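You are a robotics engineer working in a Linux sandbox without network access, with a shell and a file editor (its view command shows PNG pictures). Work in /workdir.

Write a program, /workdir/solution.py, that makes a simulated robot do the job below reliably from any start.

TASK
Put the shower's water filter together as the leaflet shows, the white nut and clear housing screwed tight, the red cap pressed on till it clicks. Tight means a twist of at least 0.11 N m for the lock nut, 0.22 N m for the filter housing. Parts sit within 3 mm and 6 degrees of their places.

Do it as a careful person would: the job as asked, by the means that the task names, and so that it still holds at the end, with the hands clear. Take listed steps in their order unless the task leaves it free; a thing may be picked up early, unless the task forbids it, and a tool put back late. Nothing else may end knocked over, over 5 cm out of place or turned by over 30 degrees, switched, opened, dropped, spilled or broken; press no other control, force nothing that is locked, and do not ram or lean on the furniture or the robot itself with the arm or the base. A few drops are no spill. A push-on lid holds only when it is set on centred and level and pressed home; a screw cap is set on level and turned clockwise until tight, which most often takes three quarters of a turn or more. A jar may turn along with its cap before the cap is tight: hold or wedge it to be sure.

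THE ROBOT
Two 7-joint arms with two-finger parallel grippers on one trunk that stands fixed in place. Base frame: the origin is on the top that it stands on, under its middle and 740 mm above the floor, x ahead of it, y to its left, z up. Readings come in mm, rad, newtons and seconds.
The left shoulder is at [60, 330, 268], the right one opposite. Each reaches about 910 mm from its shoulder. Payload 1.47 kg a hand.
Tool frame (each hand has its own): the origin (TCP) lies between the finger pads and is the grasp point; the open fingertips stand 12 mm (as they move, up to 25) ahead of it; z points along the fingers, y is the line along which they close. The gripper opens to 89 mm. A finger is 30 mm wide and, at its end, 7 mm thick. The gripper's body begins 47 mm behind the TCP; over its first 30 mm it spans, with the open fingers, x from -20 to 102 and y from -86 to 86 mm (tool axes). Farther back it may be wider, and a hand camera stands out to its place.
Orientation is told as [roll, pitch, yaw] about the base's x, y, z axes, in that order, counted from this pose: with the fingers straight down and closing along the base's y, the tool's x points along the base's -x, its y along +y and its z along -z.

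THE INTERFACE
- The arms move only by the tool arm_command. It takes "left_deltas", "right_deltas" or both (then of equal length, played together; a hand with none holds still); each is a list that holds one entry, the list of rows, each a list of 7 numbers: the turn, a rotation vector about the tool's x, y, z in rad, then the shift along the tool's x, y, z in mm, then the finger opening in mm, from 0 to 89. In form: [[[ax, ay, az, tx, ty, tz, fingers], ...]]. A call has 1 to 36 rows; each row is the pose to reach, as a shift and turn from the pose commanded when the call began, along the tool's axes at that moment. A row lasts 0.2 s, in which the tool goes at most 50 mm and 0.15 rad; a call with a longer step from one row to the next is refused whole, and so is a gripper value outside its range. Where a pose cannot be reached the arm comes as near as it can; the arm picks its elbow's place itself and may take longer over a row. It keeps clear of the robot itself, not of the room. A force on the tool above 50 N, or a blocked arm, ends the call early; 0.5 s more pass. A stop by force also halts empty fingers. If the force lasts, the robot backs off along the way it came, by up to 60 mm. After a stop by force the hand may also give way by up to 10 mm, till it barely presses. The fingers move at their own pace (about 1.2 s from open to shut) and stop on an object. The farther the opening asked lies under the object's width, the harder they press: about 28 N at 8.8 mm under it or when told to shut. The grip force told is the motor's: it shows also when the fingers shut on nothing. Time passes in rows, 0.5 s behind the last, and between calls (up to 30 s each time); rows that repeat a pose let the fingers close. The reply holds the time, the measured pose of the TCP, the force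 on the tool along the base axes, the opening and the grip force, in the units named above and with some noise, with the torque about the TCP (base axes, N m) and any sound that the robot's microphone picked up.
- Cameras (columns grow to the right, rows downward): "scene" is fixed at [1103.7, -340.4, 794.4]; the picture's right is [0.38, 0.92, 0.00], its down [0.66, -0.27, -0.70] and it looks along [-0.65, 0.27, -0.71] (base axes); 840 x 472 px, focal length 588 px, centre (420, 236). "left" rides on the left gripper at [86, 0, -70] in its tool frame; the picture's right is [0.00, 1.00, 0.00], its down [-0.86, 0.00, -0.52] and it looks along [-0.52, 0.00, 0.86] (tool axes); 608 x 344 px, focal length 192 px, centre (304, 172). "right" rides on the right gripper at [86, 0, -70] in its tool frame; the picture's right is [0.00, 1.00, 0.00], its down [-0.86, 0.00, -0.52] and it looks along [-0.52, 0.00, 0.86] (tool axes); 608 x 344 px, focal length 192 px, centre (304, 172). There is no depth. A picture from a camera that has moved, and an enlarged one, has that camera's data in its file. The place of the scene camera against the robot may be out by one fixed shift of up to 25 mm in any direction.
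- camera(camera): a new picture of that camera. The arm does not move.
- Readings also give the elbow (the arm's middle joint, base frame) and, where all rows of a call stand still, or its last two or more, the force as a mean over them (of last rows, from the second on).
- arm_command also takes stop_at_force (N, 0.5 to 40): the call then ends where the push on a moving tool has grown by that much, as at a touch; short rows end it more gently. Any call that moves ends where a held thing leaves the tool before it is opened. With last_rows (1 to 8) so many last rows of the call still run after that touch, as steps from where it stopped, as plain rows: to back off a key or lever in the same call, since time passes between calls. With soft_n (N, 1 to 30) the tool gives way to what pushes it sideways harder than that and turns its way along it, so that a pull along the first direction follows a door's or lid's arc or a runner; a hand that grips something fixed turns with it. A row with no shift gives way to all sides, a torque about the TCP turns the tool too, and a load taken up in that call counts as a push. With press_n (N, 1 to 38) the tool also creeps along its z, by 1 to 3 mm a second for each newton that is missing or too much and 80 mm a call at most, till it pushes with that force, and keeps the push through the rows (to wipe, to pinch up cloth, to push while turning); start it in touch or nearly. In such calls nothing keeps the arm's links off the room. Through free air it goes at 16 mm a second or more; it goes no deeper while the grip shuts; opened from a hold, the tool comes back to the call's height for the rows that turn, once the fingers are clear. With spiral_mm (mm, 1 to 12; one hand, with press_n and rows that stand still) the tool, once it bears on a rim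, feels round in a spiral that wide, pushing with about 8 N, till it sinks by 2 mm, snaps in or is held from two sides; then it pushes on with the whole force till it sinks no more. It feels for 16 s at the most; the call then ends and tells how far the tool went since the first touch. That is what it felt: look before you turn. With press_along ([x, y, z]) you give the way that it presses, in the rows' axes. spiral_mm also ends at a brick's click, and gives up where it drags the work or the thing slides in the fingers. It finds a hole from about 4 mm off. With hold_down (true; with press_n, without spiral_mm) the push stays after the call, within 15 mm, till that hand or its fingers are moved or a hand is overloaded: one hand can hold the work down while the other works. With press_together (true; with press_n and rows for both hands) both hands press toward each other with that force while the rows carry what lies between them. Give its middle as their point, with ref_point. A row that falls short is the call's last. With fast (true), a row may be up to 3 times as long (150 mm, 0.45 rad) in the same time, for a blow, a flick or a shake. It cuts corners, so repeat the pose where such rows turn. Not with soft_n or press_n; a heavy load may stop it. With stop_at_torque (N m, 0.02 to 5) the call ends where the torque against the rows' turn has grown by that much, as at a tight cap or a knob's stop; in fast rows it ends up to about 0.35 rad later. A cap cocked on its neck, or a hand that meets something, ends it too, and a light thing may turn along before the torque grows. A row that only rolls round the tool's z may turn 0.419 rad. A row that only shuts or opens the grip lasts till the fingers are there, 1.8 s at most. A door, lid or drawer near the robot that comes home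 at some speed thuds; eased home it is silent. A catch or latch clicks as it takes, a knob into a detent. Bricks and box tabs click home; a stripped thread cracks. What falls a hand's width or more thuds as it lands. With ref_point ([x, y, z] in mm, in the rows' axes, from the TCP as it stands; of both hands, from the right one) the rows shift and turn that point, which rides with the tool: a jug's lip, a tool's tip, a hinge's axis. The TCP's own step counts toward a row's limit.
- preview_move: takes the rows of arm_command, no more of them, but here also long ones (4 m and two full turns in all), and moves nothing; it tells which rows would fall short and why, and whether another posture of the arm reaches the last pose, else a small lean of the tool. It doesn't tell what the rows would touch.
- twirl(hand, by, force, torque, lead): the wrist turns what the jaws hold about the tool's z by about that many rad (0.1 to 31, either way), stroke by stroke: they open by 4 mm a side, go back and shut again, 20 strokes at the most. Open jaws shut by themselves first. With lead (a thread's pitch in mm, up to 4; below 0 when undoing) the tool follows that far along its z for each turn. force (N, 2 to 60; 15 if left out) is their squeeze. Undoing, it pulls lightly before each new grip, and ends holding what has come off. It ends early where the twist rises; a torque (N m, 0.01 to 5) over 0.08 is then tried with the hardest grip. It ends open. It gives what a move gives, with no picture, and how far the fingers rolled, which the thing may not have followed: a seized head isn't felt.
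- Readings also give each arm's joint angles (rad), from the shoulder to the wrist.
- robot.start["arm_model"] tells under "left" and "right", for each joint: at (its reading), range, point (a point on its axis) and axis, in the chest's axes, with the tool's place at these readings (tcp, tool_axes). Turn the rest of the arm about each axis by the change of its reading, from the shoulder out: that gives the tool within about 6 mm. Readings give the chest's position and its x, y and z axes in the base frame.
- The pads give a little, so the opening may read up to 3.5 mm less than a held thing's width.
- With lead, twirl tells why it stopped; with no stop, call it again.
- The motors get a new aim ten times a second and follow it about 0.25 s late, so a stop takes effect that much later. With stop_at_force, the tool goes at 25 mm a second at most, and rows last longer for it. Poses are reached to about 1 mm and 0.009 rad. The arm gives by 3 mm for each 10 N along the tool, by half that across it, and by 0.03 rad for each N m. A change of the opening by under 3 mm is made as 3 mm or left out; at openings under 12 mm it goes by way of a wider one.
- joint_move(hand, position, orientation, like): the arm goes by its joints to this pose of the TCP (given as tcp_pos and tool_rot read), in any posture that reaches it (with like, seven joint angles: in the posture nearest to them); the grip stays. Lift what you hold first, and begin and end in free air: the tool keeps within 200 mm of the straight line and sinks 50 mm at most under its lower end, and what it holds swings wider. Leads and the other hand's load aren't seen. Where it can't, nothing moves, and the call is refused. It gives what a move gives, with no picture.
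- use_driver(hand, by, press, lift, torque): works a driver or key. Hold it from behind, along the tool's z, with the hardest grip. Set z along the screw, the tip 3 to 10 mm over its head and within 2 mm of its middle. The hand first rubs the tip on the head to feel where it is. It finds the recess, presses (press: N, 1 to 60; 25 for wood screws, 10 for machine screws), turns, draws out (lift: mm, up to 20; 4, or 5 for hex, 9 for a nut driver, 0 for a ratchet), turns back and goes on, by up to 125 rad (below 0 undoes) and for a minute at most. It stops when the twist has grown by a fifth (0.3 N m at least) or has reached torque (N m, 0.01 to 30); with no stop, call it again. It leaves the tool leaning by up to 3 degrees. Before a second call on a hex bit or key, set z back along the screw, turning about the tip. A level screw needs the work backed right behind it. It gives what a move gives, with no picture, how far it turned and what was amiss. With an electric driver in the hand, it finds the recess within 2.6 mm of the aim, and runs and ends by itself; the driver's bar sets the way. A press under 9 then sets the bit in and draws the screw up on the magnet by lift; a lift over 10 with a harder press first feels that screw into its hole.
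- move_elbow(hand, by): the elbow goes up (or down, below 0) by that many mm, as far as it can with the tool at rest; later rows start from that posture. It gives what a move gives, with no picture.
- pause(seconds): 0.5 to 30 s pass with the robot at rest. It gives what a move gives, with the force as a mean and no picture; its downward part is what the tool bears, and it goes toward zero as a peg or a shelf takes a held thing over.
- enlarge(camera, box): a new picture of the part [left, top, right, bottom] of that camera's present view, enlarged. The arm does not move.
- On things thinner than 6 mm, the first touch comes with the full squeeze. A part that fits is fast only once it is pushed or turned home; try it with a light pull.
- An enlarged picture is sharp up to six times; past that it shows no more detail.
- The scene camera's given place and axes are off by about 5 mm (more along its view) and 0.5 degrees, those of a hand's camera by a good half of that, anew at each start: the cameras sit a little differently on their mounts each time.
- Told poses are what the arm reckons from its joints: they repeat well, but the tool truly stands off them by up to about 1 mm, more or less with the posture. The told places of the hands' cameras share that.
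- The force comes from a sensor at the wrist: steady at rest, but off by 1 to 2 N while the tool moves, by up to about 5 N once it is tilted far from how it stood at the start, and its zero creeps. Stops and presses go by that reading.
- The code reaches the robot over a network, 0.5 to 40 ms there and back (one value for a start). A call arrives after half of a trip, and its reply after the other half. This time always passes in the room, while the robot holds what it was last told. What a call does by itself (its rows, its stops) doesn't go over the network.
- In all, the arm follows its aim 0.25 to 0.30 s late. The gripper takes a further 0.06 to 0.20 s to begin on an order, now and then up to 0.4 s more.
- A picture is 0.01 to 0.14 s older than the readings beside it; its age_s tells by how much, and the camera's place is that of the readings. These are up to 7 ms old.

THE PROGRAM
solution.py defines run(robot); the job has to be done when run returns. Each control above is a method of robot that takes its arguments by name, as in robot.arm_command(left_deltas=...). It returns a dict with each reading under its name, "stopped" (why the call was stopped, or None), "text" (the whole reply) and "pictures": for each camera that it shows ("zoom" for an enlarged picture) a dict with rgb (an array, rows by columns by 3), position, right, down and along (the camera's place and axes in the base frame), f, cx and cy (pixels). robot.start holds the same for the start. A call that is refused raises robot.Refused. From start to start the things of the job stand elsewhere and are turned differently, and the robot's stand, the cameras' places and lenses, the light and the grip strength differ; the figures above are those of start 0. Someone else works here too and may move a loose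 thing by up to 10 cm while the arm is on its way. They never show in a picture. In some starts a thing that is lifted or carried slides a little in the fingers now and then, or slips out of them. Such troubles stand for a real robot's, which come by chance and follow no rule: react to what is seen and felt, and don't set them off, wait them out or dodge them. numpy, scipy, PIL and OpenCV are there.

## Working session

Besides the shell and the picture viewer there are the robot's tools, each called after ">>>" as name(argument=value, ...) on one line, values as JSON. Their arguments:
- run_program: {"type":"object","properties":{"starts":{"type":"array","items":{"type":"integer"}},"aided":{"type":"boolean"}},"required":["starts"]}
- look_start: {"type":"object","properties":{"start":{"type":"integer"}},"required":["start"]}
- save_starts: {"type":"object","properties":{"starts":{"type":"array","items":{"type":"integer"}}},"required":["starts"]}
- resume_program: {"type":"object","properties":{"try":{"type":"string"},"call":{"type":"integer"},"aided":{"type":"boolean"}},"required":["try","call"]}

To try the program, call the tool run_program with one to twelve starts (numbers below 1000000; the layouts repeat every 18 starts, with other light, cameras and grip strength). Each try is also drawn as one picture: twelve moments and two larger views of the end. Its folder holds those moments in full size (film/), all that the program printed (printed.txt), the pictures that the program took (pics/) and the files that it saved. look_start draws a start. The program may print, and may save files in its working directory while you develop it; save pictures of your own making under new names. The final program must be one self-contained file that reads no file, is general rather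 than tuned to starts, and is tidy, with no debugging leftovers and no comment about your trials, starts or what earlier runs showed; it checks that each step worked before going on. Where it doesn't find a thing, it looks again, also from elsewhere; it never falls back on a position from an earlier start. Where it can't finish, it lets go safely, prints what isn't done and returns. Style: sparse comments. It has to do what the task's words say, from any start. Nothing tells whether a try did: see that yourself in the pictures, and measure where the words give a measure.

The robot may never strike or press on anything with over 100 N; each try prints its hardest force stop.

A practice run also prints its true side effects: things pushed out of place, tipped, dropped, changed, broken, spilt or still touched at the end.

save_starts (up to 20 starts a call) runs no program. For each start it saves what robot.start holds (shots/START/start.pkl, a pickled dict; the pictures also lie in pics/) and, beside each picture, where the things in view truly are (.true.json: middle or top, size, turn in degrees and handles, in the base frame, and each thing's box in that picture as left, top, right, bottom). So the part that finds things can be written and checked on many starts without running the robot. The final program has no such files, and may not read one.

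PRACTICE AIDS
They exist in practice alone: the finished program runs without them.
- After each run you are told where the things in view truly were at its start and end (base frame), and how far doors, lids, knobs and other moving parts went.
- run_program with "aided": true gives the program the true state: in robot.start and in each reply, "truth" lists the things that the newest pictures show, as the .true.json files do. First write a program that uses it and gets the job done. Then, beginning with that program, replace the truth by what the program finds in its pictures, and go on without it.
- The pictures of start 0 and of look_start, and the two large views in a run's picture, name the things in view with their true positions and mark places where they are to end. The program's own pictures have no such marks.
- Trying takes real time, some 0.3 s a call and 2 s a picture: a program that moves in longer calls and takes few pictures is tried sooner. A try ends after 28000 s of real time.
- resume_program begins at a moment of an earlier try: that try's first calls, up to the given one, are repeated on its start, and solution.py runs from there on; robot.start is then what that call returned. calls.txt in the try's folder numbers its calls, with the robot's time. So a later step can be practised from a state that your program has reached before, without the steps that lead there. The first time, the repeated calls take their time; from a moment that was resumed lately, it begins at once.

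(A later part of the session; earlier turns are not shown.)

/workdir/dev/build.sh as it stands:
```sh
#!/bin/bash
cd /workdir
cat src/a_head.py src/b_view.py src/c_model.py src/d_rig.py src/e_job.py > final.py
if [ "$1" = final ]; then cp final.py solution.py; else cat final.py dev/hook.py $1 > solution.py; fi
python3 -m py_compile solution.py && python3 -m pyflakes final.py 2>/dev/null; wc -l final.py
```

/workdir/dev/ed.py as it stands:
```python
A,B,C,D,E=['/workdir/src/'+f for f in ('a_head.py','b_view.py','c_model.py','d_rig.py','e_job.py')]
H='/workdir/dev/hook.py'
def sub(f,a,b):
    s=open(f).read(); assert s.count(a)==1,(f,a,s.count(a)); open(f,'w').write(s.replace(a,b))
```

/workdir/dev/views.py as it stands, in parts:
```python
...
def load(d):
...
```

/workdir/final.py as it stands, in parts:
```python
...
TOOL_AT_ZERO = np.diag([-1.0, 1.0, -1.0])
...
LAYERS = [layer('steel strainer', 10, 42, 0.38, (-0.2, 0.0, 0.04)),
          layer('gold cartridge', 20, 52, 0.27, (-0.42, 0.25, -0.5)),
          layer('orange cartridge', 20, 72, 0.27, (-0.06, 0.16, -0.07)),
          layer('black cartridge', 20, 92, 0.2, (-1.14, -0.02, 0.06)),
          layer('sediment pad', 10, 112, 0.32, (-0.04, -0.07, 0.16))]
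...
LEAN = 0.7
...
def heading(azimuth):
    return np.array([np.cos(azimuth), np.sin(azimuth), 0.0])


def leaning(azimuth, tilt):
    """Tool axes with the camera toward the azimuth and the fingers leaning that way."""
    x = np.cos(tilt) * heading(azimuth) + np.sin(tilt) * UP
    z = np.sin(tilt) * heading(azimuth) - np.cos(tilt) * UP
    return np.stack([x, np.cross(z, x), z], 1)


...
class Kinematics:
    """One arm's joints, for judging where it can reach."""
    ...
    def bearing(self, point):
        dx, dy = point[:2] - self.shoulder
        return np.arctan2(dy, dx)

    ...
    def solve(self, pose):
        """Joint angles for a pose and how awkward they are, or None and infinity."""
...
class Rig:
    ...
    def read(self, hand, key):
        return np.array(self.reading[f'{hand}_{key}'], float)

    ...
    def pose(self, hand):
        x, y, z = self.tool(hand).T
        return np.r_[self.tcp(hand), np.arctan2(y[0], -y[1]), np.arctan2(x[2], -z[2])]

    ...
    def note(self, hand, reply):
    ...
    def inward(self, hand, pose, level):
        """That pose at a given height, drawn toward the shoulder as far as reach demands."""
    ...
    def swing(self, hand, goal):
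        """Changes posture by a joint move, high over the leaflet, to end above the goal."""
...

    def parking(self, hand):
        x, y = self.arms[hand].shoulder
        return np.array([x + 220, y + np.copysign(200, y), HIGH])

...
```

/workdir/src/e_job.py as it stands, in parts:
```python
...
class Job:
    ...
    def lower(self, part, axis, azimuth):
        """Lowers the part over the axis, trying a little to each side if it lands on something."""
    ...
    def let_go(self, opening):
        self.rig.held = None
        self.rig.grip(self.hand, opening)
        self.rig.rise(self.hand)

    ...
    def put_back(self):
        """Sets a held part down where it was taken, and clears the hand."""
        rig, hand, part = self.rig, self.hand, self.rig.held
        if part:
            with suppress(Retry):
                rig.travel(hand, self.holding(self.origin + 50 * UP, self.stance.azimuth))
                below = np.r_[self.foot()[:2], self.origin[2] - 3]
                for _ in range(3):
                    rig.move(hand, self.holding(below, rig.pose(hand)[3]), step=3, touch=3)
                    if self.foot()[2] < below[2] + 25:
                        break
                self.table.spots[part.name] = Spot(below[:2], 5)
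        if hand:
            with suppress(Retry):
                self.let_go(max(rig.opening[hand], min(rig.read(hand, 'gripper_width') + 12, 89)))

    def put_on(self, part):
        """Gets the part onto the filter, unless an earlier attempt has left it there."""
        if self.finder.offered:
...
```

```bash
cd /workdir; dev/build.sh >/dev/null; ls shots | tr '\n' ' '; cat > /tmp/q.py <<'EOF'
import sys,pickle; sys.path.insert(0,'/workdir')
from final import *
st=pickle.load(open('/workdir/shots/12/start.pkl','rb'))
arm=Kinematics(st,'right'); print(arm.shoulder, arm.limits.T)
for g in ([536.36, 81.27, 184.5, 1.8, 0.7],[571.63, 99.67, 184.5, 2.32, 0.7],[444.11, 139.02, 184.5, 0.24, 0.7],[445.24, 178.78, 184.5, -0.28, 0.7]):
    g=np.array(g); print(g, arm.solve(g))
    for back in (0,40,80,140,200):
        high=np.r_[g[:2],396,g[3:]]; high[:3]-=back*heading(arm.bearing(g))
        j,c=arm.solve(high); print('   ',back,None if j is None else j.round(2),round(c,1))
EOF
python3 /tmp/q.py; grep -n "arm r\|joi r" runs/047_start120/log.txt | awk -F: '$1>235 && $1<345' | sed 's/F \[.*w / /' | cut -c1-150 | tail -28
```

```text
0 1 10 11 12 13 14 15 16 17 2 3 4 5 6 7 8 9 [  59.8 -330.1] [[-3.05433 -2.02458 -3.05433 -0.05236 -3.05433 -1.65806 -3.05433]
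 [ 3.05433  2.05949  3.05433  3.15905  3.05433  3.10669  3.05433]]
[536.36  81.27 184.5    1.8    0.7 ] (array([ 0.28488287,  0.46824459,  0.28885937,  1.71278261,  0.71656606,
        0.88368263, -1.70997939]), np.float64(1.010097685386481))
    0 [ 0.37  0.35  0.16  1.3   0.63  1.33 -1.4 ] 0.9
    40 [ 0.47  0.2  -0.    1.49  0.7   1.32 -1.47] 0.8
    80 [ 0.56  0.06 -0.12  1.66  0.71  1.31 -1.5 ] 0.8
    140 [ 0.72 -0.14 -0.28  1.88  0.67  1.29 -1.51] 0.7
    200 [ 0.87 -0.36 -0.4   2.07  0.56  1.27 -1.46] 0.8
[571.63  99.67 184.5    2.32   0.7 ] (array([ 0.23791339,  0.99960596,  0.5243068 ,  0.87473176,  0.25335874,
        1.47557786, -1.79031832]), np.float64(1.7934951961046646))
    0 None inf
    40 None inf
    80 [ 0.18  0.64  0.48  0.87  0.42  1.79 -1.65] 1.8
    140 [ 0.32  0.31  0.1   1.29  0.64  1.76 -1.85] 1.3
    200 [ 0.5   0.1  -0.15  1.56  0.66  1.75 -1.94] 1.2
[4.4411e+02 1.3902e+02 1.8450e+02 2.4000e-01 7.0000e-01] (array([ 1.15114461,  0.25812729, -0.20068631,  2.03729443, -0.95009999,
        0.4891075 ,  1.50784429]), np.float64(0.8588556819990631))
    0 [ 0.96  0.06  0.06  1.73 -0.61  0.92  1.06] 0.4
    40 [ 0.88 -0.08  0.15  1.88 -0.61  0.9   1.07] 0.4
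    80 [ 0.81 -0.21  0.22  2.02 -0.57  0.89  1.05] 0.4
    140 [ 0.73 -0.43  0.28  2.2  -0.46  0.88  0.99] 0.4
    200 [ 0.67 -0.66  0.33  2.36 -0.32  0.91  0.88] 0.4
[ 4.4524e+02  1.7878e+02  1.8450e+02 -2.8000e-01  7.0000e-01] (array([ 1.411307  ,  0.55798712, -0.36660239,  1.58870647, -0.60888635,
        0.97751232,  1.7242494 ]), np.float64(1.1260865391726822))
    0 [ 1.34  0.48 -0.28  1.12 -0.56  1.43  1.43] 1.2
    40 [ 1.26  0.3  -0.11  1.35 -0.67  1.42  1.52] 1.0
    80 [ 1.15  0.16  0.05  1.54 -0.71  1.42  1.58] 0.9
    140 [ 0.99 -0.05  0.23  1.77 -0.7   1.41  1.62] 0.8
    200 [ 0.83 -0.26  0.38  1.97 -0.61  1.38  1.59] 0.8
246: 142.4 #90     . arm r 3  [482.400,122.900,204.400]  59.700 j [2.04, 0.67, -1.29, 2.05, 1.38, 0.44, -0.87]  
256: 145.1 #93      . arm r 8  [544.700,-129.500,204.500]  88.700 j [2.11, 0.4, -1.71, 2.38, 1.43, 0.4, -1.25]  
266: 146.9 #96     . arm r 3  [582.300,-103.200,204.800]  54.100 j [1.85, 0.56, -1.44, 2.23, 1.37, 0.38, -0.92]  
269: 152.7 #97     . arm r 8 {stop_at_f:5} [582.600,-105.100,76.000]  54.100 j [1.55, 0.79, -1.08, 2.16, 2.04, 0.39, -1.43]  
272: 153.5 #99     . arm r 1  [582.200,-105.900,57.500]  54.100 j [1.53, 0.84, -1.06, 2.15, 2.13, 0.42, -1.49]  
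273: 155.0 #100     . arm r 5 {stop_at_f:3} [582.200,-103.700,37.400]  54.100 j [1.52, 0.9, -1.03, 2.14, 2.2, 0.45, -1.52]  
274: 157.0 #101     . arm r 1  [582.400,-103.900,37.700]  41.100 j [1.51, 0.9, -1.03, 2.14, 2.2, 0.45, -1.52]  
278: 160.3 #103      . arm r 13  [464.300,105.000,180.400]  41.100 j [2.04, 0.56, -1.2, 2.14, 1.41, 0.31, -0.96]  
291: 161.7 #106      . arm r 4  [516.300,154.600,175.900]  40.800 j [1.8, 0.76, -1.09, 1.87, 1.39, 0.43, -0.86]  
292: 162.5 #107      . arm r 1 {stop_at_f:3} [516.300,154.800,173.900]  40.800 j [1.79, 0.75, -1.07, 1.87, 1.42, 0.42, -0.88]  
293: 164.0 #108      . arm r 5 {stop_at_f:3} [516.700,154.900,167.700]  40.800 j [1.78, 0.76, -1.06, 1.87, 1.42, 0.42, -0.9]  
294: 167.8 #109      . arm r 16 {stop_at_f:8} [517.300,154.800,88.500]  40.800 j [1.67, 0.88, -0.9, 1.82, 1.7, 0.36, -1.11]  
295: 169.3 #110      . arm r 8 {stop_at_f:3} [516.800,154.600,86.600]  5 (right hand): the force on the tool changed by as much as was asked; the  
299: 170.5 #112     . arm r 1  [516.800,154.600,86.500]  54.100 j [1.67, 0.88, -0.89, 1.82, 1.73, 0.34, -1.14]  
300: 171.9 #113     . arm r 4  [517.000,154.900,205.000]  54.100 j [1.83, 0.71, -1.13, 1.87, 1.3, 0.46, -0.79]  
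302: 173.0 #115     . arm r 3  [483.100,121.700,204.500]  60.000 j [2.0, 0.58, -1.2, 2.06, 1.29, 0.35, -0.85]  
312: 175.6 #118      . arm r 8  [451.600,-131.400,206.100]  88.700 j [2.7, 0.58, -2.23, 2.65, 1.45, 0.55, -1.36]  
322: 177.3 #121     . arm r 3  [487.300,-102.600,204.700]  54.100 j [2.55, 0.4, -2.05, 2.51, 1.41, 0.43, -1.34]  
325: 183.1 #122     . arm r 8 {stop_at_f:5} [486.700,-103.600,75.700]  54.100 j [3.08, -0.26, -2.57, 2.29, 2.64, 0.05, -2.89]  
328: 183.9 #124     . arm r 1  [486.900,-103.400,58.500]  54.100 j [3.08, -0.31, -2.6, 2.28, 2.77, 0.09, -3.06]  
329: 185.7 #125     . arm r 6 {stop_at_f:3} [486.300,-105.100,42.200]  54.100 j [3.06, -0.35, -2.6, 2.29, 2.74, 0.13, -3.06]  
330: 187.6 #126     . arm r 1  [486.300,-105.100,42.500]  41.700 j [3.06, -0.35, -2.6, 2.29, 2.74, 0.13, -3.06]  
334: 187.6 #127      . preview right hand would fall short: row 2, 3, 4, 5 (row 2: joint 1 at its end (1 is at the shoulder); short by 6.0 mm and 0.0 
335: 187.6 #128      . preview right hand would fall short: row 2, 3, 4, 5 (row 2: joint 1 at its end (1 is at the shoulder); short by 26.0 mm and 0.0
337: 189.4 #129       . arm r 5  [486.800,-105.900,210.400]  41.700 j [2.06, -0.43, -1.36, 2.2, 2.29, -0.43, -2.6]  
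338: 191.1 #130       . arm r 6  [485.900,-104.100,396.100]  41.700 j [2.22, -0.6, -1.17, 1.69, 2.35, -1.04, -2.76]  
342: 191.1 #131      . preview right hand would fall short: row 3, 4 (row 3: joint 1 at its end (1 is at the shoulder); short by 37.0 mm and 0.0 rad; 
343: 191.1 #132      . preview right hand would fall short: row 1, 3, 4 (row 1: joint 1, 7 at its end (1 is at the shoulder); short by 18.0 mm and 0.0
```

```bash
cd /workdir; sed -n 120,140p runs/047_start120/calls.txt | cut -c1-330; cat dev/x7.py; cat > /tmp/q.py <<'EOF'
import re,glob
import numpy as np
for d in sorted(glob.glob('/workdir/runs/035*')+glob.glob('/workdir/runs/047*')+glob.glob('/workdir/runs/030*')):
    J=np.array([eval(m) for m in re.findall(r' j (\[[^\]]*\])',open(d+'/log.txt').read())])
    ref=sum('refused' in l.lower() for l in open(d+'/calls.txt'))
    print(d[-12:],'|j1|',abs(J[:,0]).max(),'|j3|',abs(J[:,2]).max(),'|j5|',abs(J[:,4]).max(),'j6min',J[:,5].min(),'swings',open(d+'/log.txt').read().count('<- swing True'),open(d+'/log.txt').read().count('<- swing False'))
EOF
python3 /tmp/q.py
```

```text
120 176.2 s preview_move
121 177.3 s arm_command
122 183.1 s arm_command
123 183.1 s enlarge
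124 183.9 s arm_command
125 185.7 s arm_command
126 187.6 s arm_command
127 187.7 s preview_move
128 187.7 s preview_move
129 189.4 s arm_command
130 191.1 s arm_command
131 191.2 s preview_move
132 191.2 s preview_move
133 191.2 s preview_move
134 191.2 s preview_move
135 191.2 s preview_move
136 191.2 s preview_move
137 191.3 s preview_move
138 191.3 s preview_move
139 191.3 s preview_move
140 191.3 s preview_move
def _DEV(job):
    rig=job.rig; hand=job.hand='right'
    a=rig.tcp(hand)[1]<-100
    rig.mount_error[hand]=np.array([-0.21, 4.96, 2.43, 4.89, 1.07, 7.87] if a else [3.4, 1.05, -1.44, -0.42, -7.82, 1.88])*[1,1,1,1e-3,1e-3,1e-3]
    job.table.spots[BASE]=Spot(np.array([493.92, -165.48] if a else [458.0,-0.99]),0)
    job.origin=np.array([652,-206,11.] if a else [551,208,11.]); job.finder.offered=RING
    job.table.spots[HOUSING.name]=Spot(np.array([765.,-152] if a else [503.,324]),3)
    job.table.tent=(np.array([710.,125]),-0.087) if a else (np.array([246.,164]),1.6)
    for k in range(5):
        try:
            job.put_on(RING); print('ok'); break
        except Retry as e:
            print('retry',e); job.put_back()
/030_start38 |j1| 1.33 |j3| 0.76 |j5| 1.46 j6min -0.47 swings 21 0
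/030_start39 |j1| 1.02 |j3| 0.98 |j5| 1.7 j6min 0.54 swings 4 0
/030_start44 |j1| 1.98 |j3| 1.55 |j5| 2.84 j6min -1.08 swings 12 1
/030_start45 |j1| 1.33 |j3| 1.32 |j5| 1.37 j6min 0.56 swings 7 0
/030_start48 |j1| 2.69 |j3| 3.05 |j5| 2.17 j6min -0.14 swings 7 1
/030_start49 |j1| 1.48 |j3| 1.75 |j5| 2.11 j6min -0.01 swings 3 0
/030_start50 |j1| 2.31 |j3| 1.95 |j5| 2.49 j6min -0.12 swings 8 1
/030_start52 |j1| 3.06 |j3| 2.46 |j5| 2.09 j6min -0.31 swings 4 0
/030_start53 |j1| 2.9 |j3| 2.08 |j5| 1.05 j6min 0.08 swings 24 0
/030_start54 |j1| 1.47 |j3| 1.41 |j5| 1.7 j6min 0.55 swings 4 0
/030_start55 |j1| 3.04 |j3| 1.96 |j5| 2.7 j6min -1.09 swings 7 0
/030_start66 |j1| 2.3 |j3| 1.81 |j5| 2.14 j6min 0.28 swings 15 0
035_start100 |j1| 2.57 |j3| 2.19 |j5| 2.18 j6min -0.58 swings 0 0
035_start101 |j1| 3.06 |j3| 2.69 |j5| 2.22 j6min -0.33 swings 2 0
035_start102 |j1| 2.69 |j3| 2.76 |j5| 2.4 j6min 0.32 swings 1 0
035_start103 |j1| 3.0 |j3| 2.65 |j5| 3.08 j6min -0.76 swings 1 0
035_start104 |j1| 3.05 |j3| 2.6 |j5| 2.59 j6min -0.44 swings 0 0
035_start105 |j1| 2.66 |j3| 2.85 |j5| 1.95 j6min 0.16 swings 3 2
035_start106 |j1| 2.9 |j3| 2.36 |j5| 1.47 j6min -0.58 swings 0 0
035_start107 |j1| 3.08 |j3| 2.91 |j5| 2.4 j6min -0.48 swings 2 0
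035_start108 |j1| 2.78 |j3| 2.47 |j5| 1.99 j6min -0.63 swings 0 0
035_start109 |j1| 2.59 |j3| 2.23 |j5| 2.2 j6min -0.64 swings 1 0
035_start110 |j1| 3.06 |j3| 2.02 |j5| 1.18 j6min -0.47 swings 1 0
035_start111 |j1| 2.83 |j3| 2.7 |j5| 0.92 j6min -0.6 swings 0 0
047_start103 |j1| 2.86 |j3| 2.54 |j5| 1.46 j6min -0.62 swings 0 0
047_start105 |j1| 2.33 |j3| 2.82 |j5| 1.17 j6min -0.3 swings 3 2
047_start107 |j1| 3.06 |j3| 2.56 |j5| 2.38 j6min -0.18 swings 2 0
047_start112 |j1| 2.67 |j3| 2.95 |j5| 3.06 j6min -1.66 swings 1 0
047_start113 |j1| 2.9 |j3| 2.78 |j5| 2.21 j6min 0.04 swings 0 0
047_start114 |j1| 2.84 |j3| 2.46 |j5| 1.18 j6min -0.55 swings 0 0
047_start115 |j1| 2.79 |j3| 2.52 |j5| 2.33 j6min -0.52 swings 0 0
047_start116 |j1| 2.73 |j3| 2.75 |j5| 2.46 j6min -0.12 swings 1 0
047_start117 |j1| 1.54 |j3| 1.18 |j5| 2.48 j6min -0.3 swings 1 0
047_start118 |j1| 2.64 |j3| 2.17 |j5| 2.14 j6min -0.58 swings 0 0
047_start119 |j1| 3.05 |j3| 2.48 |j5| 3.08 j6min -1.61 swings 1 1
047_start120 |j1| 3.08 |j3| 2.6 |j5| 2.77 j6min -1.08 swings 2 6
```

```bash
cd /workdir; cat > dev/x8.py <<'EOF'
_LAYOUT=12
def _DEV(job):
    rig=job.rig; hand='right'; rig.held=LAYERS[2]; rig.opening[hand]=0
    arm=rig.arms[hand]
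    def jm(goal,like=True,level=396):
        high,j=rig.inward(hand,np.array(goal,float),level)
        o=Rotation.from_matrix(leaning(*high[3:]) @ TOOL_AT_ZERO).as_euler('xyz')
        try:
            r=rig.robot.joint_move(hand=hand,position=high[:3].tolist(),orientation=o.tolist(),**({'like':j.tolist()} if like else {}))
            rig.note(hand,r); print('ok',goal,like,r['t'],r['right_joint angles'],r['right_gripper_width']); return True
        except rig.robot.Refused as e:
            print('refused',goal,like,str(e)[:330]); return False
    now=rig.pose(hand); print(now, rig.read(hand,'joint angles'))
    G=[536.36, 81.27, 184.5, 1.8, 0.7]
    jm(G) or jm(np.r_[now[:3],arm.bearing(now),LEAN]) or jm(now) or jm(G,False)
    jm(G)
EOF
dev/build.sh dev/x8.py
```

```text
1454 final.py
```

>>> resume_program(try="047_start120", call=130, aided=false)

```text
start 120: the program ran to its end; ended at 191 s after 8 calls; force stops 0; side effects: filter mineral is still touched; picture: runs/048_start120/film.png
truly, at the start (base frame, mm): water filter base middle [519.0, 157.0, 69.0], turned -169.0 degrees; sealing ring middle [566.0, 310.0, 14.0], turned 180.0 degrees; steel strainer middle [490.0, -25.0, 9.0], turned -180.0 degrees; gold cartridge middle [586.0, -103.0, 14.0], turned -55.0 degrees; orange cartridge middle [490.0, -100.0, 14.0], turned -180.0 degrees; black cartridge middle [570.0, -25.0, 14.0], turned -180.0 degrees; sediment pad middle [422.0, -209.0, 5.0], turned 8.0 degrees; lock nut middle [485.0, 285.0, 12.0], turned 180.0 degrees; filter housing middle [510.0, 422.0, 73.0], turned 180.0 degrees; dust cap middle [485.0, 348.0, 12.0], turned 180.0 degrees; filter leaflet middle [259.0, 278.0, 133.0], turned 80.0 degrees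; filter housing tray middle [530.0, 360.0, 7.0], turned 90.0 degrees; filter layer tray middle [530.0, -100.0, 7.0], turned 90.0 degrees; small red t-shirt middle [204.0, -54.0, 11.0], its own corners (two of the hem, then the upper outer ends) [[95.0, -81.0, 12.0], [95.0, -7.0, 8.0], [174.0, 12.0, 9.0], [176.0, -119.0, 11.0]], the middle of its top edge [92.0, -59.0, 8.0], 27% lying open
truly, at the end (base frame, mm): water filter base middle [519.0, 158.0, 69.0], turned -169.0 degrees; sealing ring middle [519.0, 158.0, 27.0], turned -171.0 degrees; steel strainer middle [520.0, 158.0, 47.0], turned -176.0 degrees; gold cartridge middle [520.0, 157.0, 62.0], turned -29.0 degrees; orange cartridge middle [491.0, -100.0, 367.0], turned -180.0 degrees; black cartridge middle [570.0, -25.0, 14.0], turned -180.0 degrees; sediment pad middle [422.0, -209.0, 5.0], turned 8.0 degrees; lock nut middle [485.0, 285.0, 12.0], turned 180.0 degrees; filter housing middle [510.0, 422.0, 73.0], turned -180.0 degrees; dust cap middle [485.0, 348.0, 12.0], turned 180.0 degrees; filter layer tray middle [530.0, -100.0, 7.0], turned 90.0 degrees; filter leaflet middle [259.0, 278.0, 133.0], turned 80.0 degrees
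resumed; arm_model True
[ 486.         -104.          396.1           0.71730728    0.69800098] [ 2.218 -0.597 -1.168  1.686  2.347 -1.038 -2.758]
refused [536.36, 81.27, 184.5, 1.8, 0.7] True it found no way there; nothing moved
refused [ 486.         -104.          396.1           0.48776167    0.7       ] True it found no way there; nothing moved
refused [ 486.         -104.          396.1           0.71730728    0.69800098] True it found no way there; nothing moved
refused [536.36, 81.27, 184.5, 1.8, 0.7] False it found no way there; nothing moved
refused [536.36, 81.27, 184.5, 1.8, 0.7] True it found no way there; nothing moved
t 191.1 real 8 cpu 0
```

```bash
cd /workdir; cat > /tmp/p.py <<'EOF'
from ed import *
sub(D,'''    def parking(self, hand):
''','''    def unwind(self, hand):
        """Takes up the arm's usual posture, about where the hand is."""
        now = self.pose(hand)
        self.swing(hand, np.r_[now[:3], self.arms[hand].bearing(now), LEAN])

    def parking(self, hand):
''')
sub(E,'''                self.let_go(max(rig.opening[hand], min(rig.read(hand, 'gripper_width') + 12, 89)))
''','''                self.let_go(max(rig.opening[hand], min(rig.read(hand, 'gripper_width') + 12, 89)))
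                if part:
                    rig.unwind(hand)
''')
EOF
cd dev && PYTHONPATH=. python3 /tmp/p.py; cd ..; dev/build.sh
```

```text
1461 final.py
```

>>> run_program(starts=[114,120,121,122,123,124,125,126,127,128,129,130], aided=false)

```text
start 114: the program ran to its end; ended at 504 s after 333 calls; force stops 0; side effects: none; picture: runs/049_start114/film.png
truly, at the start (base frame, mm): water filter base middle [485.0, -145.0, 69.0], turned 95.0 degrees; sealing ring middle [651.0, -209.0, 14.0], turned 90.0 degrees; steel strainer middle [326.0, -139.0, 9.0], turned 91.0 degrees; gold cartridge middle [197.0, -210.0, 14.0], turned 81.0 degrees; orange cartridge middle [251.0, -139.0, 14.0], turned 91.0 degrees; black cartridge middle [327.0, -219.0, 14.0], turned 91.0 degrees; sediment pad middle [176.0, -140.0, 9.0], turned 91.0 degrees; lock nut middle [626.0, -127.0, 12.0], turned 90.0 degrees; filter housing middle [763.0, -154.0, 73.0], turned 90.0 degrees; dust cap middle [689.0, -128.0, 12.0], turned 90.0 degrees; small red t-shirt middle [296.0, 146.0, 11.0], its own corners (two of the hem, then the upper outer ends) [[269.0, 255.0, 12.0], [343.0, 255.0, 8.0], [362.0, 176.0, 9.0], [231.0, 174.0, 11.0]], the middle of its top edge [291.0, 258.0, 8.0], 27% lying open; filter layer tray middle [251.0, -179.0, 7.0], turned 1.0 degrees; filter leaflet middle [708.0, 144.0, 133.0], turned -6.0 degrees
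truly, at the end (base frame, mm): water filter base middle [484.0, -146.0, 69.0], turned -29.0 degrees; sealing ring middle [485.0, -147.0, 27.0], turned -34.0 degrees; steel strainer middle [484.0, -146.0, 47.0], turned -39.0 degrees; gold cartridge middle [485.0, -145.0, 62.0], turned -63.0 degrees; orange cartridge middle [483.0, -146.0, 82.0], turned -32.0 degrees; black cartridge middle [484.0, -146.0, 102.0], turned -38.0 degrees; sediment pad middle [484.0, -146.0, 117.0], turned -53.0 degrees; lock nut middle [484.0, -146.0, 130.0], turned -48.0 degrees; filter housing middle [484.0, -146.0, 99.0], turned -114.0 degrees; dust cap middle [484.0, -146.0, 163.0], turned 82.0 degrees
The lock nut took a twist of 0.20 N m.
The filter housing took a twist of 0.35 N m.
The filter is put together.
t 503.5 real 1124 cpu 24

start 120: the program ran to its end; ended at 577 s after 389 calls; force stops 0; side effects: none; picture: runs/049_start120/film.png
truly, at the start (base frame, mm): water filter base middle [519.0, 157.0, 69.0], turned -169.0 degrees; sealing ring middle [566.0, 310.0, 14.0], turned 180.0 degrees; steel strainer middle [490.0, -25.0, 9.0], turned -180.0 degrees; gold cartridge middle [586.0, -103.0, 14.0], turned -55.0 degrees; orange cartridge middle [490.0, -100.0, 14.0], turned -180.0 degrees; black cartridge middle [570.0, -25.0, 14.0], turned -180.0 degrees; sediment pad middle [422.0, -209.0, 5.0], turned 8.0 degrees; lock nut middle [485.0, 285.0, 12.0], turned 180.0 degrees; filter housing middle [510.0, 422.0, 73.0], turned 180.0 degrees; dust cap middle [485.0, 348.0, 12.0], turned 180.0 degrees; filter leaflet middle [259.0, 278.0, 133.0], turned 80.0 degrees; filter housing tray middle [530.0, 360.0, 7.0], turned 90.0 degrees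; filter layer tray middle [530.0, -100.0, 7.0], turned 90.0 degrees; small red t-shirt middle [204.0, -54.0, 11.0], its own corners (two of the hem, then the upper outer ends) [[95.0, -81.0, 12.0], [95.0, -7.0, 8.0], [174.0, 12.0, 9.0], [176.0, -119.0, 11.0]], the middle of its top edge [92.0, -59.0, 8.0], 27% lying open
truly, at the end (base frame, mm): water filter base middle [521.0, 153.0, 69.0], turned -17.0 degrees; sealing ring middle [521.0, 153.0, 27.0], turned -18.0 degrees; steel strainer middle [521.0, 153.0, 47.0], turned -24.0 degrees; gold cartridge middle [521.0, 154.0, 62.0], turned 120.0 degrees; orange cartridge middle [521.0, 154.0, 82.0], turned -127.0 degrees; black cartridge middle [522.0, 153.0, 102.0], turned -26.0 degrees; sediment pad middle [521.0, 153.0, 117.0], turned 170.0 degrees; lock nut middle [521.0, 153.0, 130.0], turned 1.0 degrees; filter housing middle [521.0, 153.0, 99.0], turned -127.0 degrees; dust cap middle [521.0, 153.0, 163.0], turned -170.0 degrees; filter leaflet middle [259.0, 278.0, 133.0], turned 80.0 degrees
Trying again: no way to reach there was found.
The lock nut took a twist of 0.22 N m.
The filter housing took a twist of 0.31 N m.
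The filter is put together.
t 576.6 real 1223 cpu 28

start 121: the program ran to its end; ended at 589 s after 386 calls; force stops 0; side effects: none; picture: runs/049_start121/film.png
truly, at the start (base frame, mm): water filter base middle [507.0, -177.0, 69.0], turned -39.0 degrees; sealing ring middle [656.0, -206.0, 14.0], turned 93.0 degrees; steel strainer middle [330.0, -139.0, 9.0], turned 89.0 degrees; gold cartridge middle [210.0, -204.0, 14.0], turned -3.0 degrees; orange cartridge middle [255.0, -137.0, 14.0], turned 89.0 degrees; black cartridge middle [329.0, -219.0, 14.0], turned 89.0 degrees; sediment pad middle [160.0, -115.0, 9.0], turned -104.0 degrees; lock nut middle [627.0, -127.0, 12.0], turned 93.0 degrees; filter housing middle [765.0, -144.0, 73.0], turned 93.0 degrees; dust cap middle [690.0, -123.0, 12.0], turned 93.0 degrees; small red t-shirt middle [296.0, 146.0, 11.0], its own corners (two of the hem, then the upper outer ends) [[269.0, 255.0, 12.0], [343.0, 255.0, 8.0], [362.0, 176.0, 9.0], [231.0, 174.0, 11.0]], the middle of its top edge [291.0, 258.0, 8.0], 27% lying open; filter leaflet middle [671.0, 143.0, 133.0], turned -11.0 degrees; filter layer tray middle [254.0, -177.0, 7.0], turned -1.0 degrees
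truly, at the end (base frame, mm): water filter base middle [521.0, -167.0, 69.0], turned 18.0 degrees; sealing ring middle [521.0, -165.0, 27.0], turned 129.0 degrees; steel strainer middle [521.0, -167.0, 47.0], turned 138.0 degrees; gold cartridge middle [522.0, -167.0, 62.0], turned 58.0 degrees; orange cartridge middle [521.0, -167.0, 82.0], turned 141.0 degrees; black cartridge middle [522.0, -167.0, 102.0], turned 141.0 degrees; sediment pad middle [522.0, -167.0, 117.0], turned 42.0 degrees; lock nut middle [521.0, -167.0, 130.0], turned 127.0 degrees; filter housing middle [521.0, -167.0, 99.0], turned 161.0 degrees; dust cap middle [521.0, -167.0, 163.0], turned 90.0 degrees
Trying again: the gold cartridge is no longer under the hand.
Trying again: the sediment pad lay too near the rim of a tray and was slid clear.
Trying again: the sediment pad slipped out of the fingers.
Trying again: the fingers met something at the sediment pad.
The lock nut took a twist of 0.19 N m.
The filter housing took a twist of 0.40 N m.
The filter is put together.
t 589.4 real 1242 cpu 29

start 122: the program ran to its end; ended at 504 s after 340 calls; force stops 0; side effects: none; picture: runs/049_start122/film.png
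truly, at the start (base frame, mm): water filter base middle [528.0, -123.0, 69.0], turned -81.0 degrees; sealing ring middle [660.0, -216.0, 14.0], turned 90.0 degrees; steel strainer middle [338.0, -175.0, 9.0], turned 82.0 degrees; gold cartridge middle [216.0, -250.0, 14.0], turned 50.0 degrees; orange cartridge middle [264.0, -165.0, 14.0], turned 82.0 degrees; black cartridge middle [328.0, -255.0, 14.0], turned 82.0 degrees; sediment pad middle [190.0, -155.0, 9.0], turned 82.0 degrees; lock nut middle [635.0, -135.0, 12.0], turned 90.0 degrees; filter housing middle [772.0, -160.0, 73.0], turned 90.0 degrees; dust cap middle [698.0, -135.0, 12.0], turned 90.0 degrees; filter leaflet middle [722.0, 126.0, 133.0], turned 17.0 degrees; small red t-shirt middle [296.0, 146.0, 11.0], its own corners (two of the hem, then the upper outer ends) [[269.0, 255.0, 12.0], [343.0, 255.0, 8.0], [362.0, 176.0, 9.0], [231.0, 174.0, 11.0]], the middle of its top edge [291.0, 258.0, 8.0], 27% lying open; filter layer tray middle [259.0, -205.0, 7.0], turned -8.0 degrees; filter housing tray middle [710.0, -180.0, 7.0], turned 0.0 degrees
truly, at the end (base frame, mm): water filter base middle [529.0, -120.0, 69.0], turned 83.0 degrees; sealing ring middle [529.0, -120.0, 27.0], turned -110.0 degrees; steel strainer middle [528.0, -121.0, 47.0], turned -132.0 degrees; gold cartridge middle [529.0, -120.0, 62.0], turned -9.0 degrees; orange cartridge middle [529.0, -120.0, 82.0], turned -118.0 degrees; black cartridge middle [529.0, -120.0, 102.0], turned -124.0 degrees; sediment pad middle [528.0, -120.0, 117.0], turned -151.0 degrees; lock nut middle [529.0, -120.0, 130.0], turned -115.0 degrees; filter housing middle [529.0, -120.0, 99.0], turned 165.0 degrees; dust cap middle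 [529.0, -120.0, 163.0], turned 88.0 degrees
The lock nut took a twist of 0.22 N m.
The filter housing took a twist of 0.36 N m.
The filter is put together.
t 504.1 real 1074 cpu 22

start 123: the program ran to its end; ended at 331 s after 256 calls; force stops 0; side effects: none; picture: runs/049_start123/film.png
truly, at the start (base frame, mm): water filter base middle [459.0, -164.0, 69.0], turned 95.0 degrees; sealing ring middle [642.0, -188.0, 14.0], turned 88.0 degrees; steel strainer middle [329.0, -124.0, 9.0], turned 95.0 degrees; gold cartridge middle [234.0, -213.0, 14.0], turned 123.0 degrees; orange cartridge middle [255.0, -130.0, 14.0], turned 95.0 degrees; black cartridge middle [336.0, -204.0, 14.0], turned 95.0 degrees; sediment pad middle [173.0, -289.0, 5.0], turned -67.0 degrees; lock nut middle [621.0, -106.0, 12.0], turned 88.0 degrees; filter housing middle [756.0, -137.0, 73.0], turned 88.0 degrees; dust cap middle [683.0, -109.0, 12.0], turned 88.0 degrees; small red t-shirt middle [296.0, 146.0, 11.0], its own corners (two of the hem, then the upper outer ends) [[269.0, 255.0, 12.0], [343.0, 255.0, 8.0], [362.0, 176.0, 9.0], [231.0, 174.0, 11.0]], the middle of its top edge [291.0, 258.0, 8.0], 27% lying open; filter leaflet middle [741.0, 147.0, 133.0], turned -3.0 degrees; filter layer tray middle [258.0, -170.0, 7.0], turned 5.0 degrees; filter housing tray middle [694.0, -154.0, 7.0], turned -2.0 degrees
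truly, at the end (base frame, mm): water filter base middle [460.0, -164.0, 69.0], turned 95.0 degrees; sealing ring middle [460.0, -164.0, 27.0], turned 80.0 degrees; steel strainer middle [461.0, -163.0, 47.0], turned 103.0 degrees; gold cartridge middle [461.0, -165.0, 62.0], turned 152.0 degrees; orange cartridge middle [461.0, -165.0, 82.0], turned 87.0 degrees; black cartridge middle [461.0, -165.0, 102.0], turned 97.0 degrees; sediment pad middle [319.0, -222.0, 24.0], turned -111.0 degrees; lock nut middle [621.0, -106.0, 12.0], turned 88.0 degrees; filter housing middle [756.0, -137.0, 73.0], turned 88.0 degrees; dust cap middle [683.0, -109.0, 12.0], turned 88.0 degrees
Trying again: the sediment pad lay too near the rim of a tray and was slid clear.
Trying again: the sediment pad slipped out of the fingers.
Stopped: the sediment pad is nowhere to be seen. Not done: sediment pad, lock nut, filter housing, dust cap
t 330.9 real 613 cpu 33

start 124: the program ran to its end; ended at 527 s after 351 calls; force stops 0; side effects: none; picture: runs/049_start124/film.png
truly, at the start (base frame, mm): water filter base middle [475.0, -134.0, 69.0], turned 74.0 degrees; sealing ring middle [653.0, -186.0, 14.0], turned 83.0 degrees; steel strainer middle [325.0, -140.0, 9.0], turned 90.0 degrees; gold cartridge middle [104.0, -157.0, 10.0], turned -123.0 degrees; orange cartridge middle [250.0, -140.0, 14.0], turned 90.0 degrees; black cartridge middle [325.0, -220.0, 14.0], turned 90.0 degrees; sediment pad middle [199.0, -71.0, 5.0], turned 80.0 degrees; lock nut middle [638.0, -103.0, 12.0], turned 83.0 degrees; filter housing middle [771.0, -144.0, 73.0], turned 83.0 degrees; dust cap middle [700.0, -110.0, 12.0], turned 83.0 degrees; filter leaflet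 middle [649.0, 134.0, 133.0], turned 7.0 degrees; small red t-shirt middle [296.0, 146.0, 11.0], its own corners (two of the hem, then the upper outer ends) [[269.0, 255.0, 12.0], [343.0, 255.0, 8.0], [362.0, 176.0, 9.0], [231.0, 174.0, 11.0]], the middle of its top edge [291.0, 258.0, 8.0], 27% lying open; filter layer tray middle [250.0, -180.0, 7.0], turned 0.0 degrees; filter housing tray middle [707.0, -156.0, 7.0], turned -7.0 degrees
truly, at the end (base frame, mm): water filter base middle [472.0, -124.0, 69.0], turned -146.0 degrees; sealing ring middle [473.0, -124.0, 27.0], turned -153.0 degrees; steel strainer middle [472.0, -124.0, 47.0], turned -124.0 degrees; gold cartridge middle [472.0, -124.0, 62.0], turned -27.0 degrees; orange cartridge middle [472.0, -123.0, 82.0], turned -130.0 degrees; black cartridge middle [472.0, -124.0, 102.0], turned -140.0 degrees; sediment pad middle [473.0, -124.0, 117.0], turned -153.0 degrees; lock nut middle [472.0, -124.0, 130.0], turned 177.0 degrees; filter housing middle [472.0, -124.0, 99.0], turned 159.0 degrees; dust cap middle [472.0, -124.0, 163.0], turned 64.0 degrees
Trying again: the sealing ring slipped out of the fingers.
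Trying again: the sealing ring had caught on the thread.
The lock nut took a twist of 0.19 N m.
The filter housing took a twist of 0.36 N m.
The filter is put together.
t 527.2 real 1159 cpu 25

start 125: the program ran to its end; ended at 561 s after 368 calls; force stops 0; side effects: none; picture: runs/049_start125/film.png
truly, at the start (base frame, mm): water filter base middle [533.0, -20.0, 69.0], turned 98.0 degrees; sealing ring middle [566.0, 210.0, 14.0], turned 180.0 degrees; steel strainer middle [473.0, -123.0, 9.0], turned -179.0 degrees; gold cartridge middle [509.0, -263.0, 14.0], turned 54.0 degrees; orange cartridge middle [474.0, -198.0, 14.0], turned -179.0 degrees; black cartridge middle [553.0, -122.0, 14.0], turned -179.0 degrees; sediment pad middle [638.0, -331.0, 5.0], turned 152.0 degrees; lock nut middle [485.0, 185.0, 12.0], turned 180.0 degrees; filter housing middle [510.0, 322.0, 73.0], turned 180.0 degrees; dust cap middle [485.0, 248.0, 12.0], turned 180.0 degrees; filter leaflet middle [249.0, 165.0, 133.0], turned 95.0 degrees; filter housing tray middle [530.0, 260.0, 7.0], turned 90.0 degrees; filter layer tray middle [514.0, -198.0, 7.0], turned 91.0 degrees; small red t-shirt middle [204.0, -154.0, 11.0], its own corners (two of the hem, then the upper outer ends) [[95.0, -181.0, 12.0], [95.0, -107.0, 8.0], [174.0, -88.0, 9.0], [176.0, -219.0, 11.0]], the middle of its top edge [92.0, -159.0, 8.0], 27% lying open
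truly, at the end (base frame, mm): water filter base middle [531.0, -29.0, 69.0], turned -118.0 degrees; sealing ring middle [531.0, -29.0, 27.0], turned -27.0 degrees; steel strainer middle [532.0, -29.0, 47.0], turned -38.0 degrees; gold cartridge middle [532.0, -29.0, 62.0], turned -160.0 degrees; orange cartridge middle [531.0, -28.0, 82.0], turned 30.0 degrees; black cartridge middle [531.0, -28.0, 102.0], turned -33.0 degrees; sediment pad middle [531.0, -29.0, 117.0], turned -113.0 degrees; lock nut middle [531.0, -29.0, 130.0], turned 1.0 degrees; filter housing middle [531.0, -29.0, 99.0], turned -154.0 degrees; dust cap middle [531.0, -29.0, 163.0], turned -176.0 degrees
Trying again: the orange cartridge is no longer under the hand.
The lock nut took a twist of 0.21 N m.
The filter housing took a twist of 0.31 N m.
The filter is put together.
t 561.5 real 1147 cpu 29

start 126: the program ran to its end; ended at 512 s after 348 calls; force stops 0; side effects: none; picture: runs/049_start126/film.png
truly, at the start (base frame, mm): water filter base middle [444.0, -150.0, 69.0], turned -3.0 degrees; sealing ring middle [666.0, -217.0, 14.0], turned 93.0 degrees; steel strainer middle [325.0, -140.0, 9.0], turned 90.0 degrees; gold cartridge middle [248.0, -214.0, 14.0], turned -149.0 degrees; orange cartridge middle [250.0, -140.0, 14.0], turned 90.0 degrees; black cartridge middle [325.0, -220.0, 14.0], turned 90.0 degrees; sediment pad middle [164.0, -167.0, 9.0], turned -54.0 degrees; lock nut middle [637.0, -138.0, 12.0], turned 93.0 degrees; filter housing middle [775.0, -156.0, 73.0], turned 93.0 degrees; dust cap middle [700.0, -135.0, 12.0], turned 93.0 degrees; filter leaflet middle [680.0, 140.0, 133.0], turned 12.0 degrees; small red t-shirt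 middle [296.0, 146.0, 11.0], its own corners (two of the hem, then the upper outer ends) [[269.0, 255.0, 12.0], [343.0, 255.0, 8.0], [362.0, 176.0, 9.0], [231.0, 174.0, 11.0]], the middle of its top edge [291.0, 258.0, 8.0], 27% lying open; filter layer tray middle [250.0, -180.0, 7.0], turned 0.0 degrees
truly, at the end (base frame, mm): water filter base middle [456.0, -143.0, 69.0], turned 84.0 degrees; sealing ring middle [457.0, -143.0, 27.0], turned -179.0 degrees; steel strainer middle [457.0, -142.0, 47.0], turned -176.0 degrees; gold cartridge middle [456.0, -142.0, 62.0], turned -64.0 degrees; orange cartridge middle [456.0, -143.0, 82.0], turned 171.0 degrees; black cartridge middle [457.0, -143.0, 102.0], turned 175.0 degrees; sediment pad middle [457.0, -143.0, 117.0], turned 30.0 degrees; lock nut middle [456.0, -143.0, 130.0], turned 164.0 degrees; filter housing middle [456.0, -143.0, 99.0], turned 100.0 degrees; dust cap middle [456.0, -143.0, 163.0], turned 90.0 degrees
The lock nut took a twist of 0.23 N m.
The filter housing took a twist of 0.45 N m.
The filter is put together.
t 511.7 real 1147 cpu 23

start 127: the program ran to its end; ended at 517 s after 343 calls; force stops 0; side effects: none; picture: runs/049_start127/film.png
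truly, at the start (base frame, mm): water filter base middle [484.0, -107.0, 69.0], turned -71.0 degrees; sealing ring middle [636.0, -204.0, 14.0], turned 83.0 degrees; steel strainer middle [325.0, -140.0, 9.0], turned 90.0 degrees; gold cartridge middle [193.0, -237.0, 14.0], turned 101.0 degrees; orange cartridge middle [250.0, -140.0, 14.0], turned 90.0 degrees; black cartridge middle [325.0, -220.0, 14.0], turned 90.0 degrees; sediment pad middle [108.0, -216.0, 5.0], turned 89.0 degrees; lock nut middle [621.0, -121.0, 12.0], turned 83.0 degrees; filter housing middle [754.0, -162.0, 73.0], turned 83.0 degrees; dust cap middle [683.0, -128.0, 12.0], turned 83.0 degrees; filter layer tray middle [250.0, -180.0, 7.0], turned 0.0 degrees; filter leaflet middle [737.0, 139.0, 133.0], turned -9.0 degrees; small red t-shirt middle [296.0, 146.0, 11.0], its own corners (two of the hem, then the upper outer ends) [[269.0, 255.0, 12.0], [343.0, 255.0, 8.0], [362.0, 176.0, 9.0], [231.0, 174.0, 11.0]], the middle of its top edge [291.0, 258.0, 8.0], 27% lying open
truly, at the end (base frame, mm): water filter base middle [486.0, -103.0, 69.0], turned 94.0 degrees; sealing ring middle [486.0, -102.0, 27.0], turned -109.0 degrees; steel strainer middle [486.0, -102.0, 47.0], turned -109.0 degrees; gold cartridge middle [487.0, -103.0, 62.0], turned 44.0 degrees; orange cartridge middle [487.0, -102.0, 82.0], turned -119.0 degrees; black cartridge middle [487.0, -102.0, 102.0], turned -110.0 degrees; sediment pad middle [486.0, -102.0, 117.0], turned -175.0 degrees; lock nut middle [486.0, -103.0, 130.0], turned -125.0 degrees; filter housing middle [486.0, -103.0, 99.0], turned 154.0 degrees; dust cap middle [486.0, -103.0, 163.0], turned 71.0 degrees
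The lock nut took a twist of 0.20 N m.
The filter housing took a twist of 0.38 N m.
The filter is put together.
t 517.3 real 1111 cpu 23

start 128: the program ran to its end; ended at 528 s after 357 calls; force stops 0; side effects: none; picture: runs/049_start128/film.png
truly, at the start (base frame, mm): water filter base middle [460.0, -3.0, 69.0], turned -50.0 degrees; sealing ring middle [551.0, 208.0, 14.0], turned 176.0 degrees; steel strainer middle [490.0, -125.0, 9.0], turned 180.0 degrees; gold cartridge middle [570.0, -216.0, 14.0], turned -9.0 degrees; orange cartridge middle [490.0, -200.0, 14.0], turned 180.0 degrees; black cartridge middle [570.0, -125.0, 14.0], turned 180.0 degrees; sediment pad middle [636.0, -292.0, 5.0], turned 132.0 degrees; lock nut middle [469.0, 189.0, 12.0], turned 176.0 degrees; filter housing middle [503.0, 324.0, 73.0], turned 176.0 degrees; dust cap middle [473.0, 252.0, 12.0], turned 176.0 degrees; filter leaflet middle [246.0, 164.0, 133.0], turned 92.0 degrees; filter housing tray middle [519.0, 260.0, 7.0], turned 86.0 degrees; filter layer tray middle [530.0, -200.0, 7.0], turned 90.0 degrees; small red t-shirt middle [204.0, -154.0, 11.0], its own corners (two of the hem, then the upper outer ends) [[95.0, -181.0, 12.0], [95.0, -107.0, 8.0], [174.0, -88.0, 9.0], [176.0, -219.0, 11.0]], the middle of its top edge [92.0, -159.0, 8.0], 27% lying open
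truly, at the end (base frame, mm): water filter base middle [469.0, 1.0, 69.0], turned 70.0 degrees; sealing ring middle [470.0, 1.0, 27.0], turned -71.0 degrees; steel strainer middle [469.0, 2.0, 47.0], turned -63.0 degrees; gold cartridge middle [468.0, 2.0, 62.0], turned 107.0 degrees; orange cartridge middle [469.0, 2.0, 82.0], turned -64.0 degrees; black cartridge middle [469.0, 2.0, 102.0], turned -64.0 degrees; sediment pad middle [469.0, 2.0, 117.0], turned -22.0 degrees; lock nut middle [469.0, 1.0, 130.0], turned -83.0 degrees; filter housing middle [469.0, 1.0, 99.0], turned -144.0 degrees; dust cap middle [469.0, 1.0, 164.0], turned -178.0 degrees
The lock nut took a twist of 0.19 N m.
The filter housing took a twist of 0.31 N m.
Trying again: the dust cap is no longer under the hand.
The filter is put together.
t 528.2 real 1171 cpu 24

start 129: the program ran to its end; ended at 597 s after 424 calls; force stops 0; side effects: none; picture: runs/049_start129/film.png
truly, at the start (base frame, mm): water filter base middle [460.0, -146.0, 69.0], turned 72.0 degrees; sealing ring middle [660.0, -216.0, 14.0], turned 90.0 degrees; steel strainer middle [325.0, -140.0, 9.0], turned 90.0 degrees; gold cartridge middle [199.0, -300.0, 10.0], turned -11.0 degrees; orange cartridge middle [250.0, -140.0, 14.0], turned 90.0 degrees; black cartridge middle [325.0, -220.0, 14.0], turned 90.0 degrees; sediment pad middle [118.0, -75.0, 5.0], turned 72.0 degrees; lock nut middle [635.0, -135.0, 12.0], turned 90.0 degrees; filter housing middle [772.0, -160.0, 73.0], turned 90.0 degrees; dust cap middle [698.0, -135.0, 12.0], turned 90.0 degrees; filter leaflet middle [650.0, 124.0, 133.0], turned 12.0 degrees; filter layer tray middle [250.0, -180.0, 7.0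], turned 0.0 degrees; small red t-shirt middle [296.0, 146.0, 11.0], its own corners (two of the hem, then the upper outer ends) [[269.0, 255.0, 12.0], [343.0, 255.0, 8.0], [362.0, 176.0, 9.0], [231.0, 174.0, 11.0]], the middle of its top edge [291.0, 258.0, 8.0], 27% lying open; filter housing tray middle [710.0, -180.0, 7.0], turned 0.0 degrees
truly, at the end (base frame, mm): water filter base middle [467.0, -147.0, 69.0], turned -151.0 degrees; sealing ring middle [466.0, -147.0, 27.0], turned -131.0 degrees; steel strainer middle [467.0, -146.0, 47.0], turned -131.0 degrees; gold cartridge middle [467.0, -147.0, 62.0], turned -167.0 degrees; orange cartridge middle [467.0, -147.0, 82.0], turned -138.0 degrees; black cartridge middle [468.0, -148.0, 102.0], turned -140.0 degrees; sediment pad middle [468.0, -147.0, 117.0], turned -177.0 degrees; lock nut middle [467.0, -147.0, 130.0], turned -148.0 degrees; filter housing middle [467.0, -147.0, 99.0], turned 158.0 degrees; dust cap middle [467.0, -147.0, 163.0], turned 87.0 degrees
The lock nut took a twist of 0.23 N m.
The filter housing took a twist of 0.31 N m.
The filter is put together.
t 596.7 real 1301 cpu 25

start 130: the program ran to its end; ended at 497 s after 334 calls; force stops 0; side effects: none; picture: runs/049_start130/film.png
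truly, at the start (base frame, mm): water filter base middle [462.0, -177.0, 69.0], turned -150.0 degrees; sealing ring middle [660.0, -216.0, 14.0], turned 90.0 degrees; steel strainer middle [339.0, -188.0, 9.0], turned 81.0 degrees; gold cartridge middle [180.0, -72.0, 10.0], turned -96.0 degrees; orange cartridge middle [265.0, -176.0, 14.0], turned 81.0 degrees; black cartridge middle [326.0, -267.0, 14.0], turned 81.0 degrees; sediment pad middle [191.0, -164.0, 9.0], turned 81.0 degrees; lock nut middle [635.0, -135.0, 12.0], turned 90.0 degrees; filter housing middle [772.0, -160.0, 73.0], turned 90.0 degrees; dust cap middle [698.0, -135.0, 12.0], turned 90.0 degrees; filter leaflet middle [658.0, 125.0, 133.0], turned 3.0 degrees; small red t-shirt middle [296.0, 146.0, 11.0], its own corners (two of the hem, then the upper outer ends) [[269.0, 255.0, 12.0], [343.0, 255.0, 8.0], [362.0, 176.0, 9.0], [231.0, 174.0, 11.0]], the middle of its top edge [291.0, 258.0, 8.0], 27% lying open; filter layer tray middle [258.0, -216.0, 7.0], turned -9.0 degrees; filter housing tray middle [710.0, -180.0, 7.0], turned 0.0 degrees
truly, at the end (base frame, mm): water filter base middle [465.0, -179.0, 69.0], turned -8.0 degrees; sealing ring middle [464.0, -179.0, 27.0], turned -128.0 degrees; steel strainer middle [465.0, -179.0, 47.0], turned -140.0 degrees; gold cartridge middle [465.0, -179.0, 62.0], turned 49.0 degrees; orange cartridge middle [465.0, -179.0, 82.0], turned -135.0 degrees; black cartridge middle [465.0, -179.0, 102.0], turned -135.0 degrees; sediment pad middle [465.0, -180.0, 117.0], turned -144.0 degrees; lock nut middle [465.0, -179.0, 130.0], turned -139.0 degrees; filter housing middle [465.0, -179.0, 99.0], turned 153.0 degrees; dust cap middle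 [465.0, -179.0, 163.0], turned 88.0 degrees
The lock nut took a twist of 0.19 N m.
The filter housing took a twist of 0.33 N m.
The filter is put together.
t 496.6 real 1077 cpu 23
```

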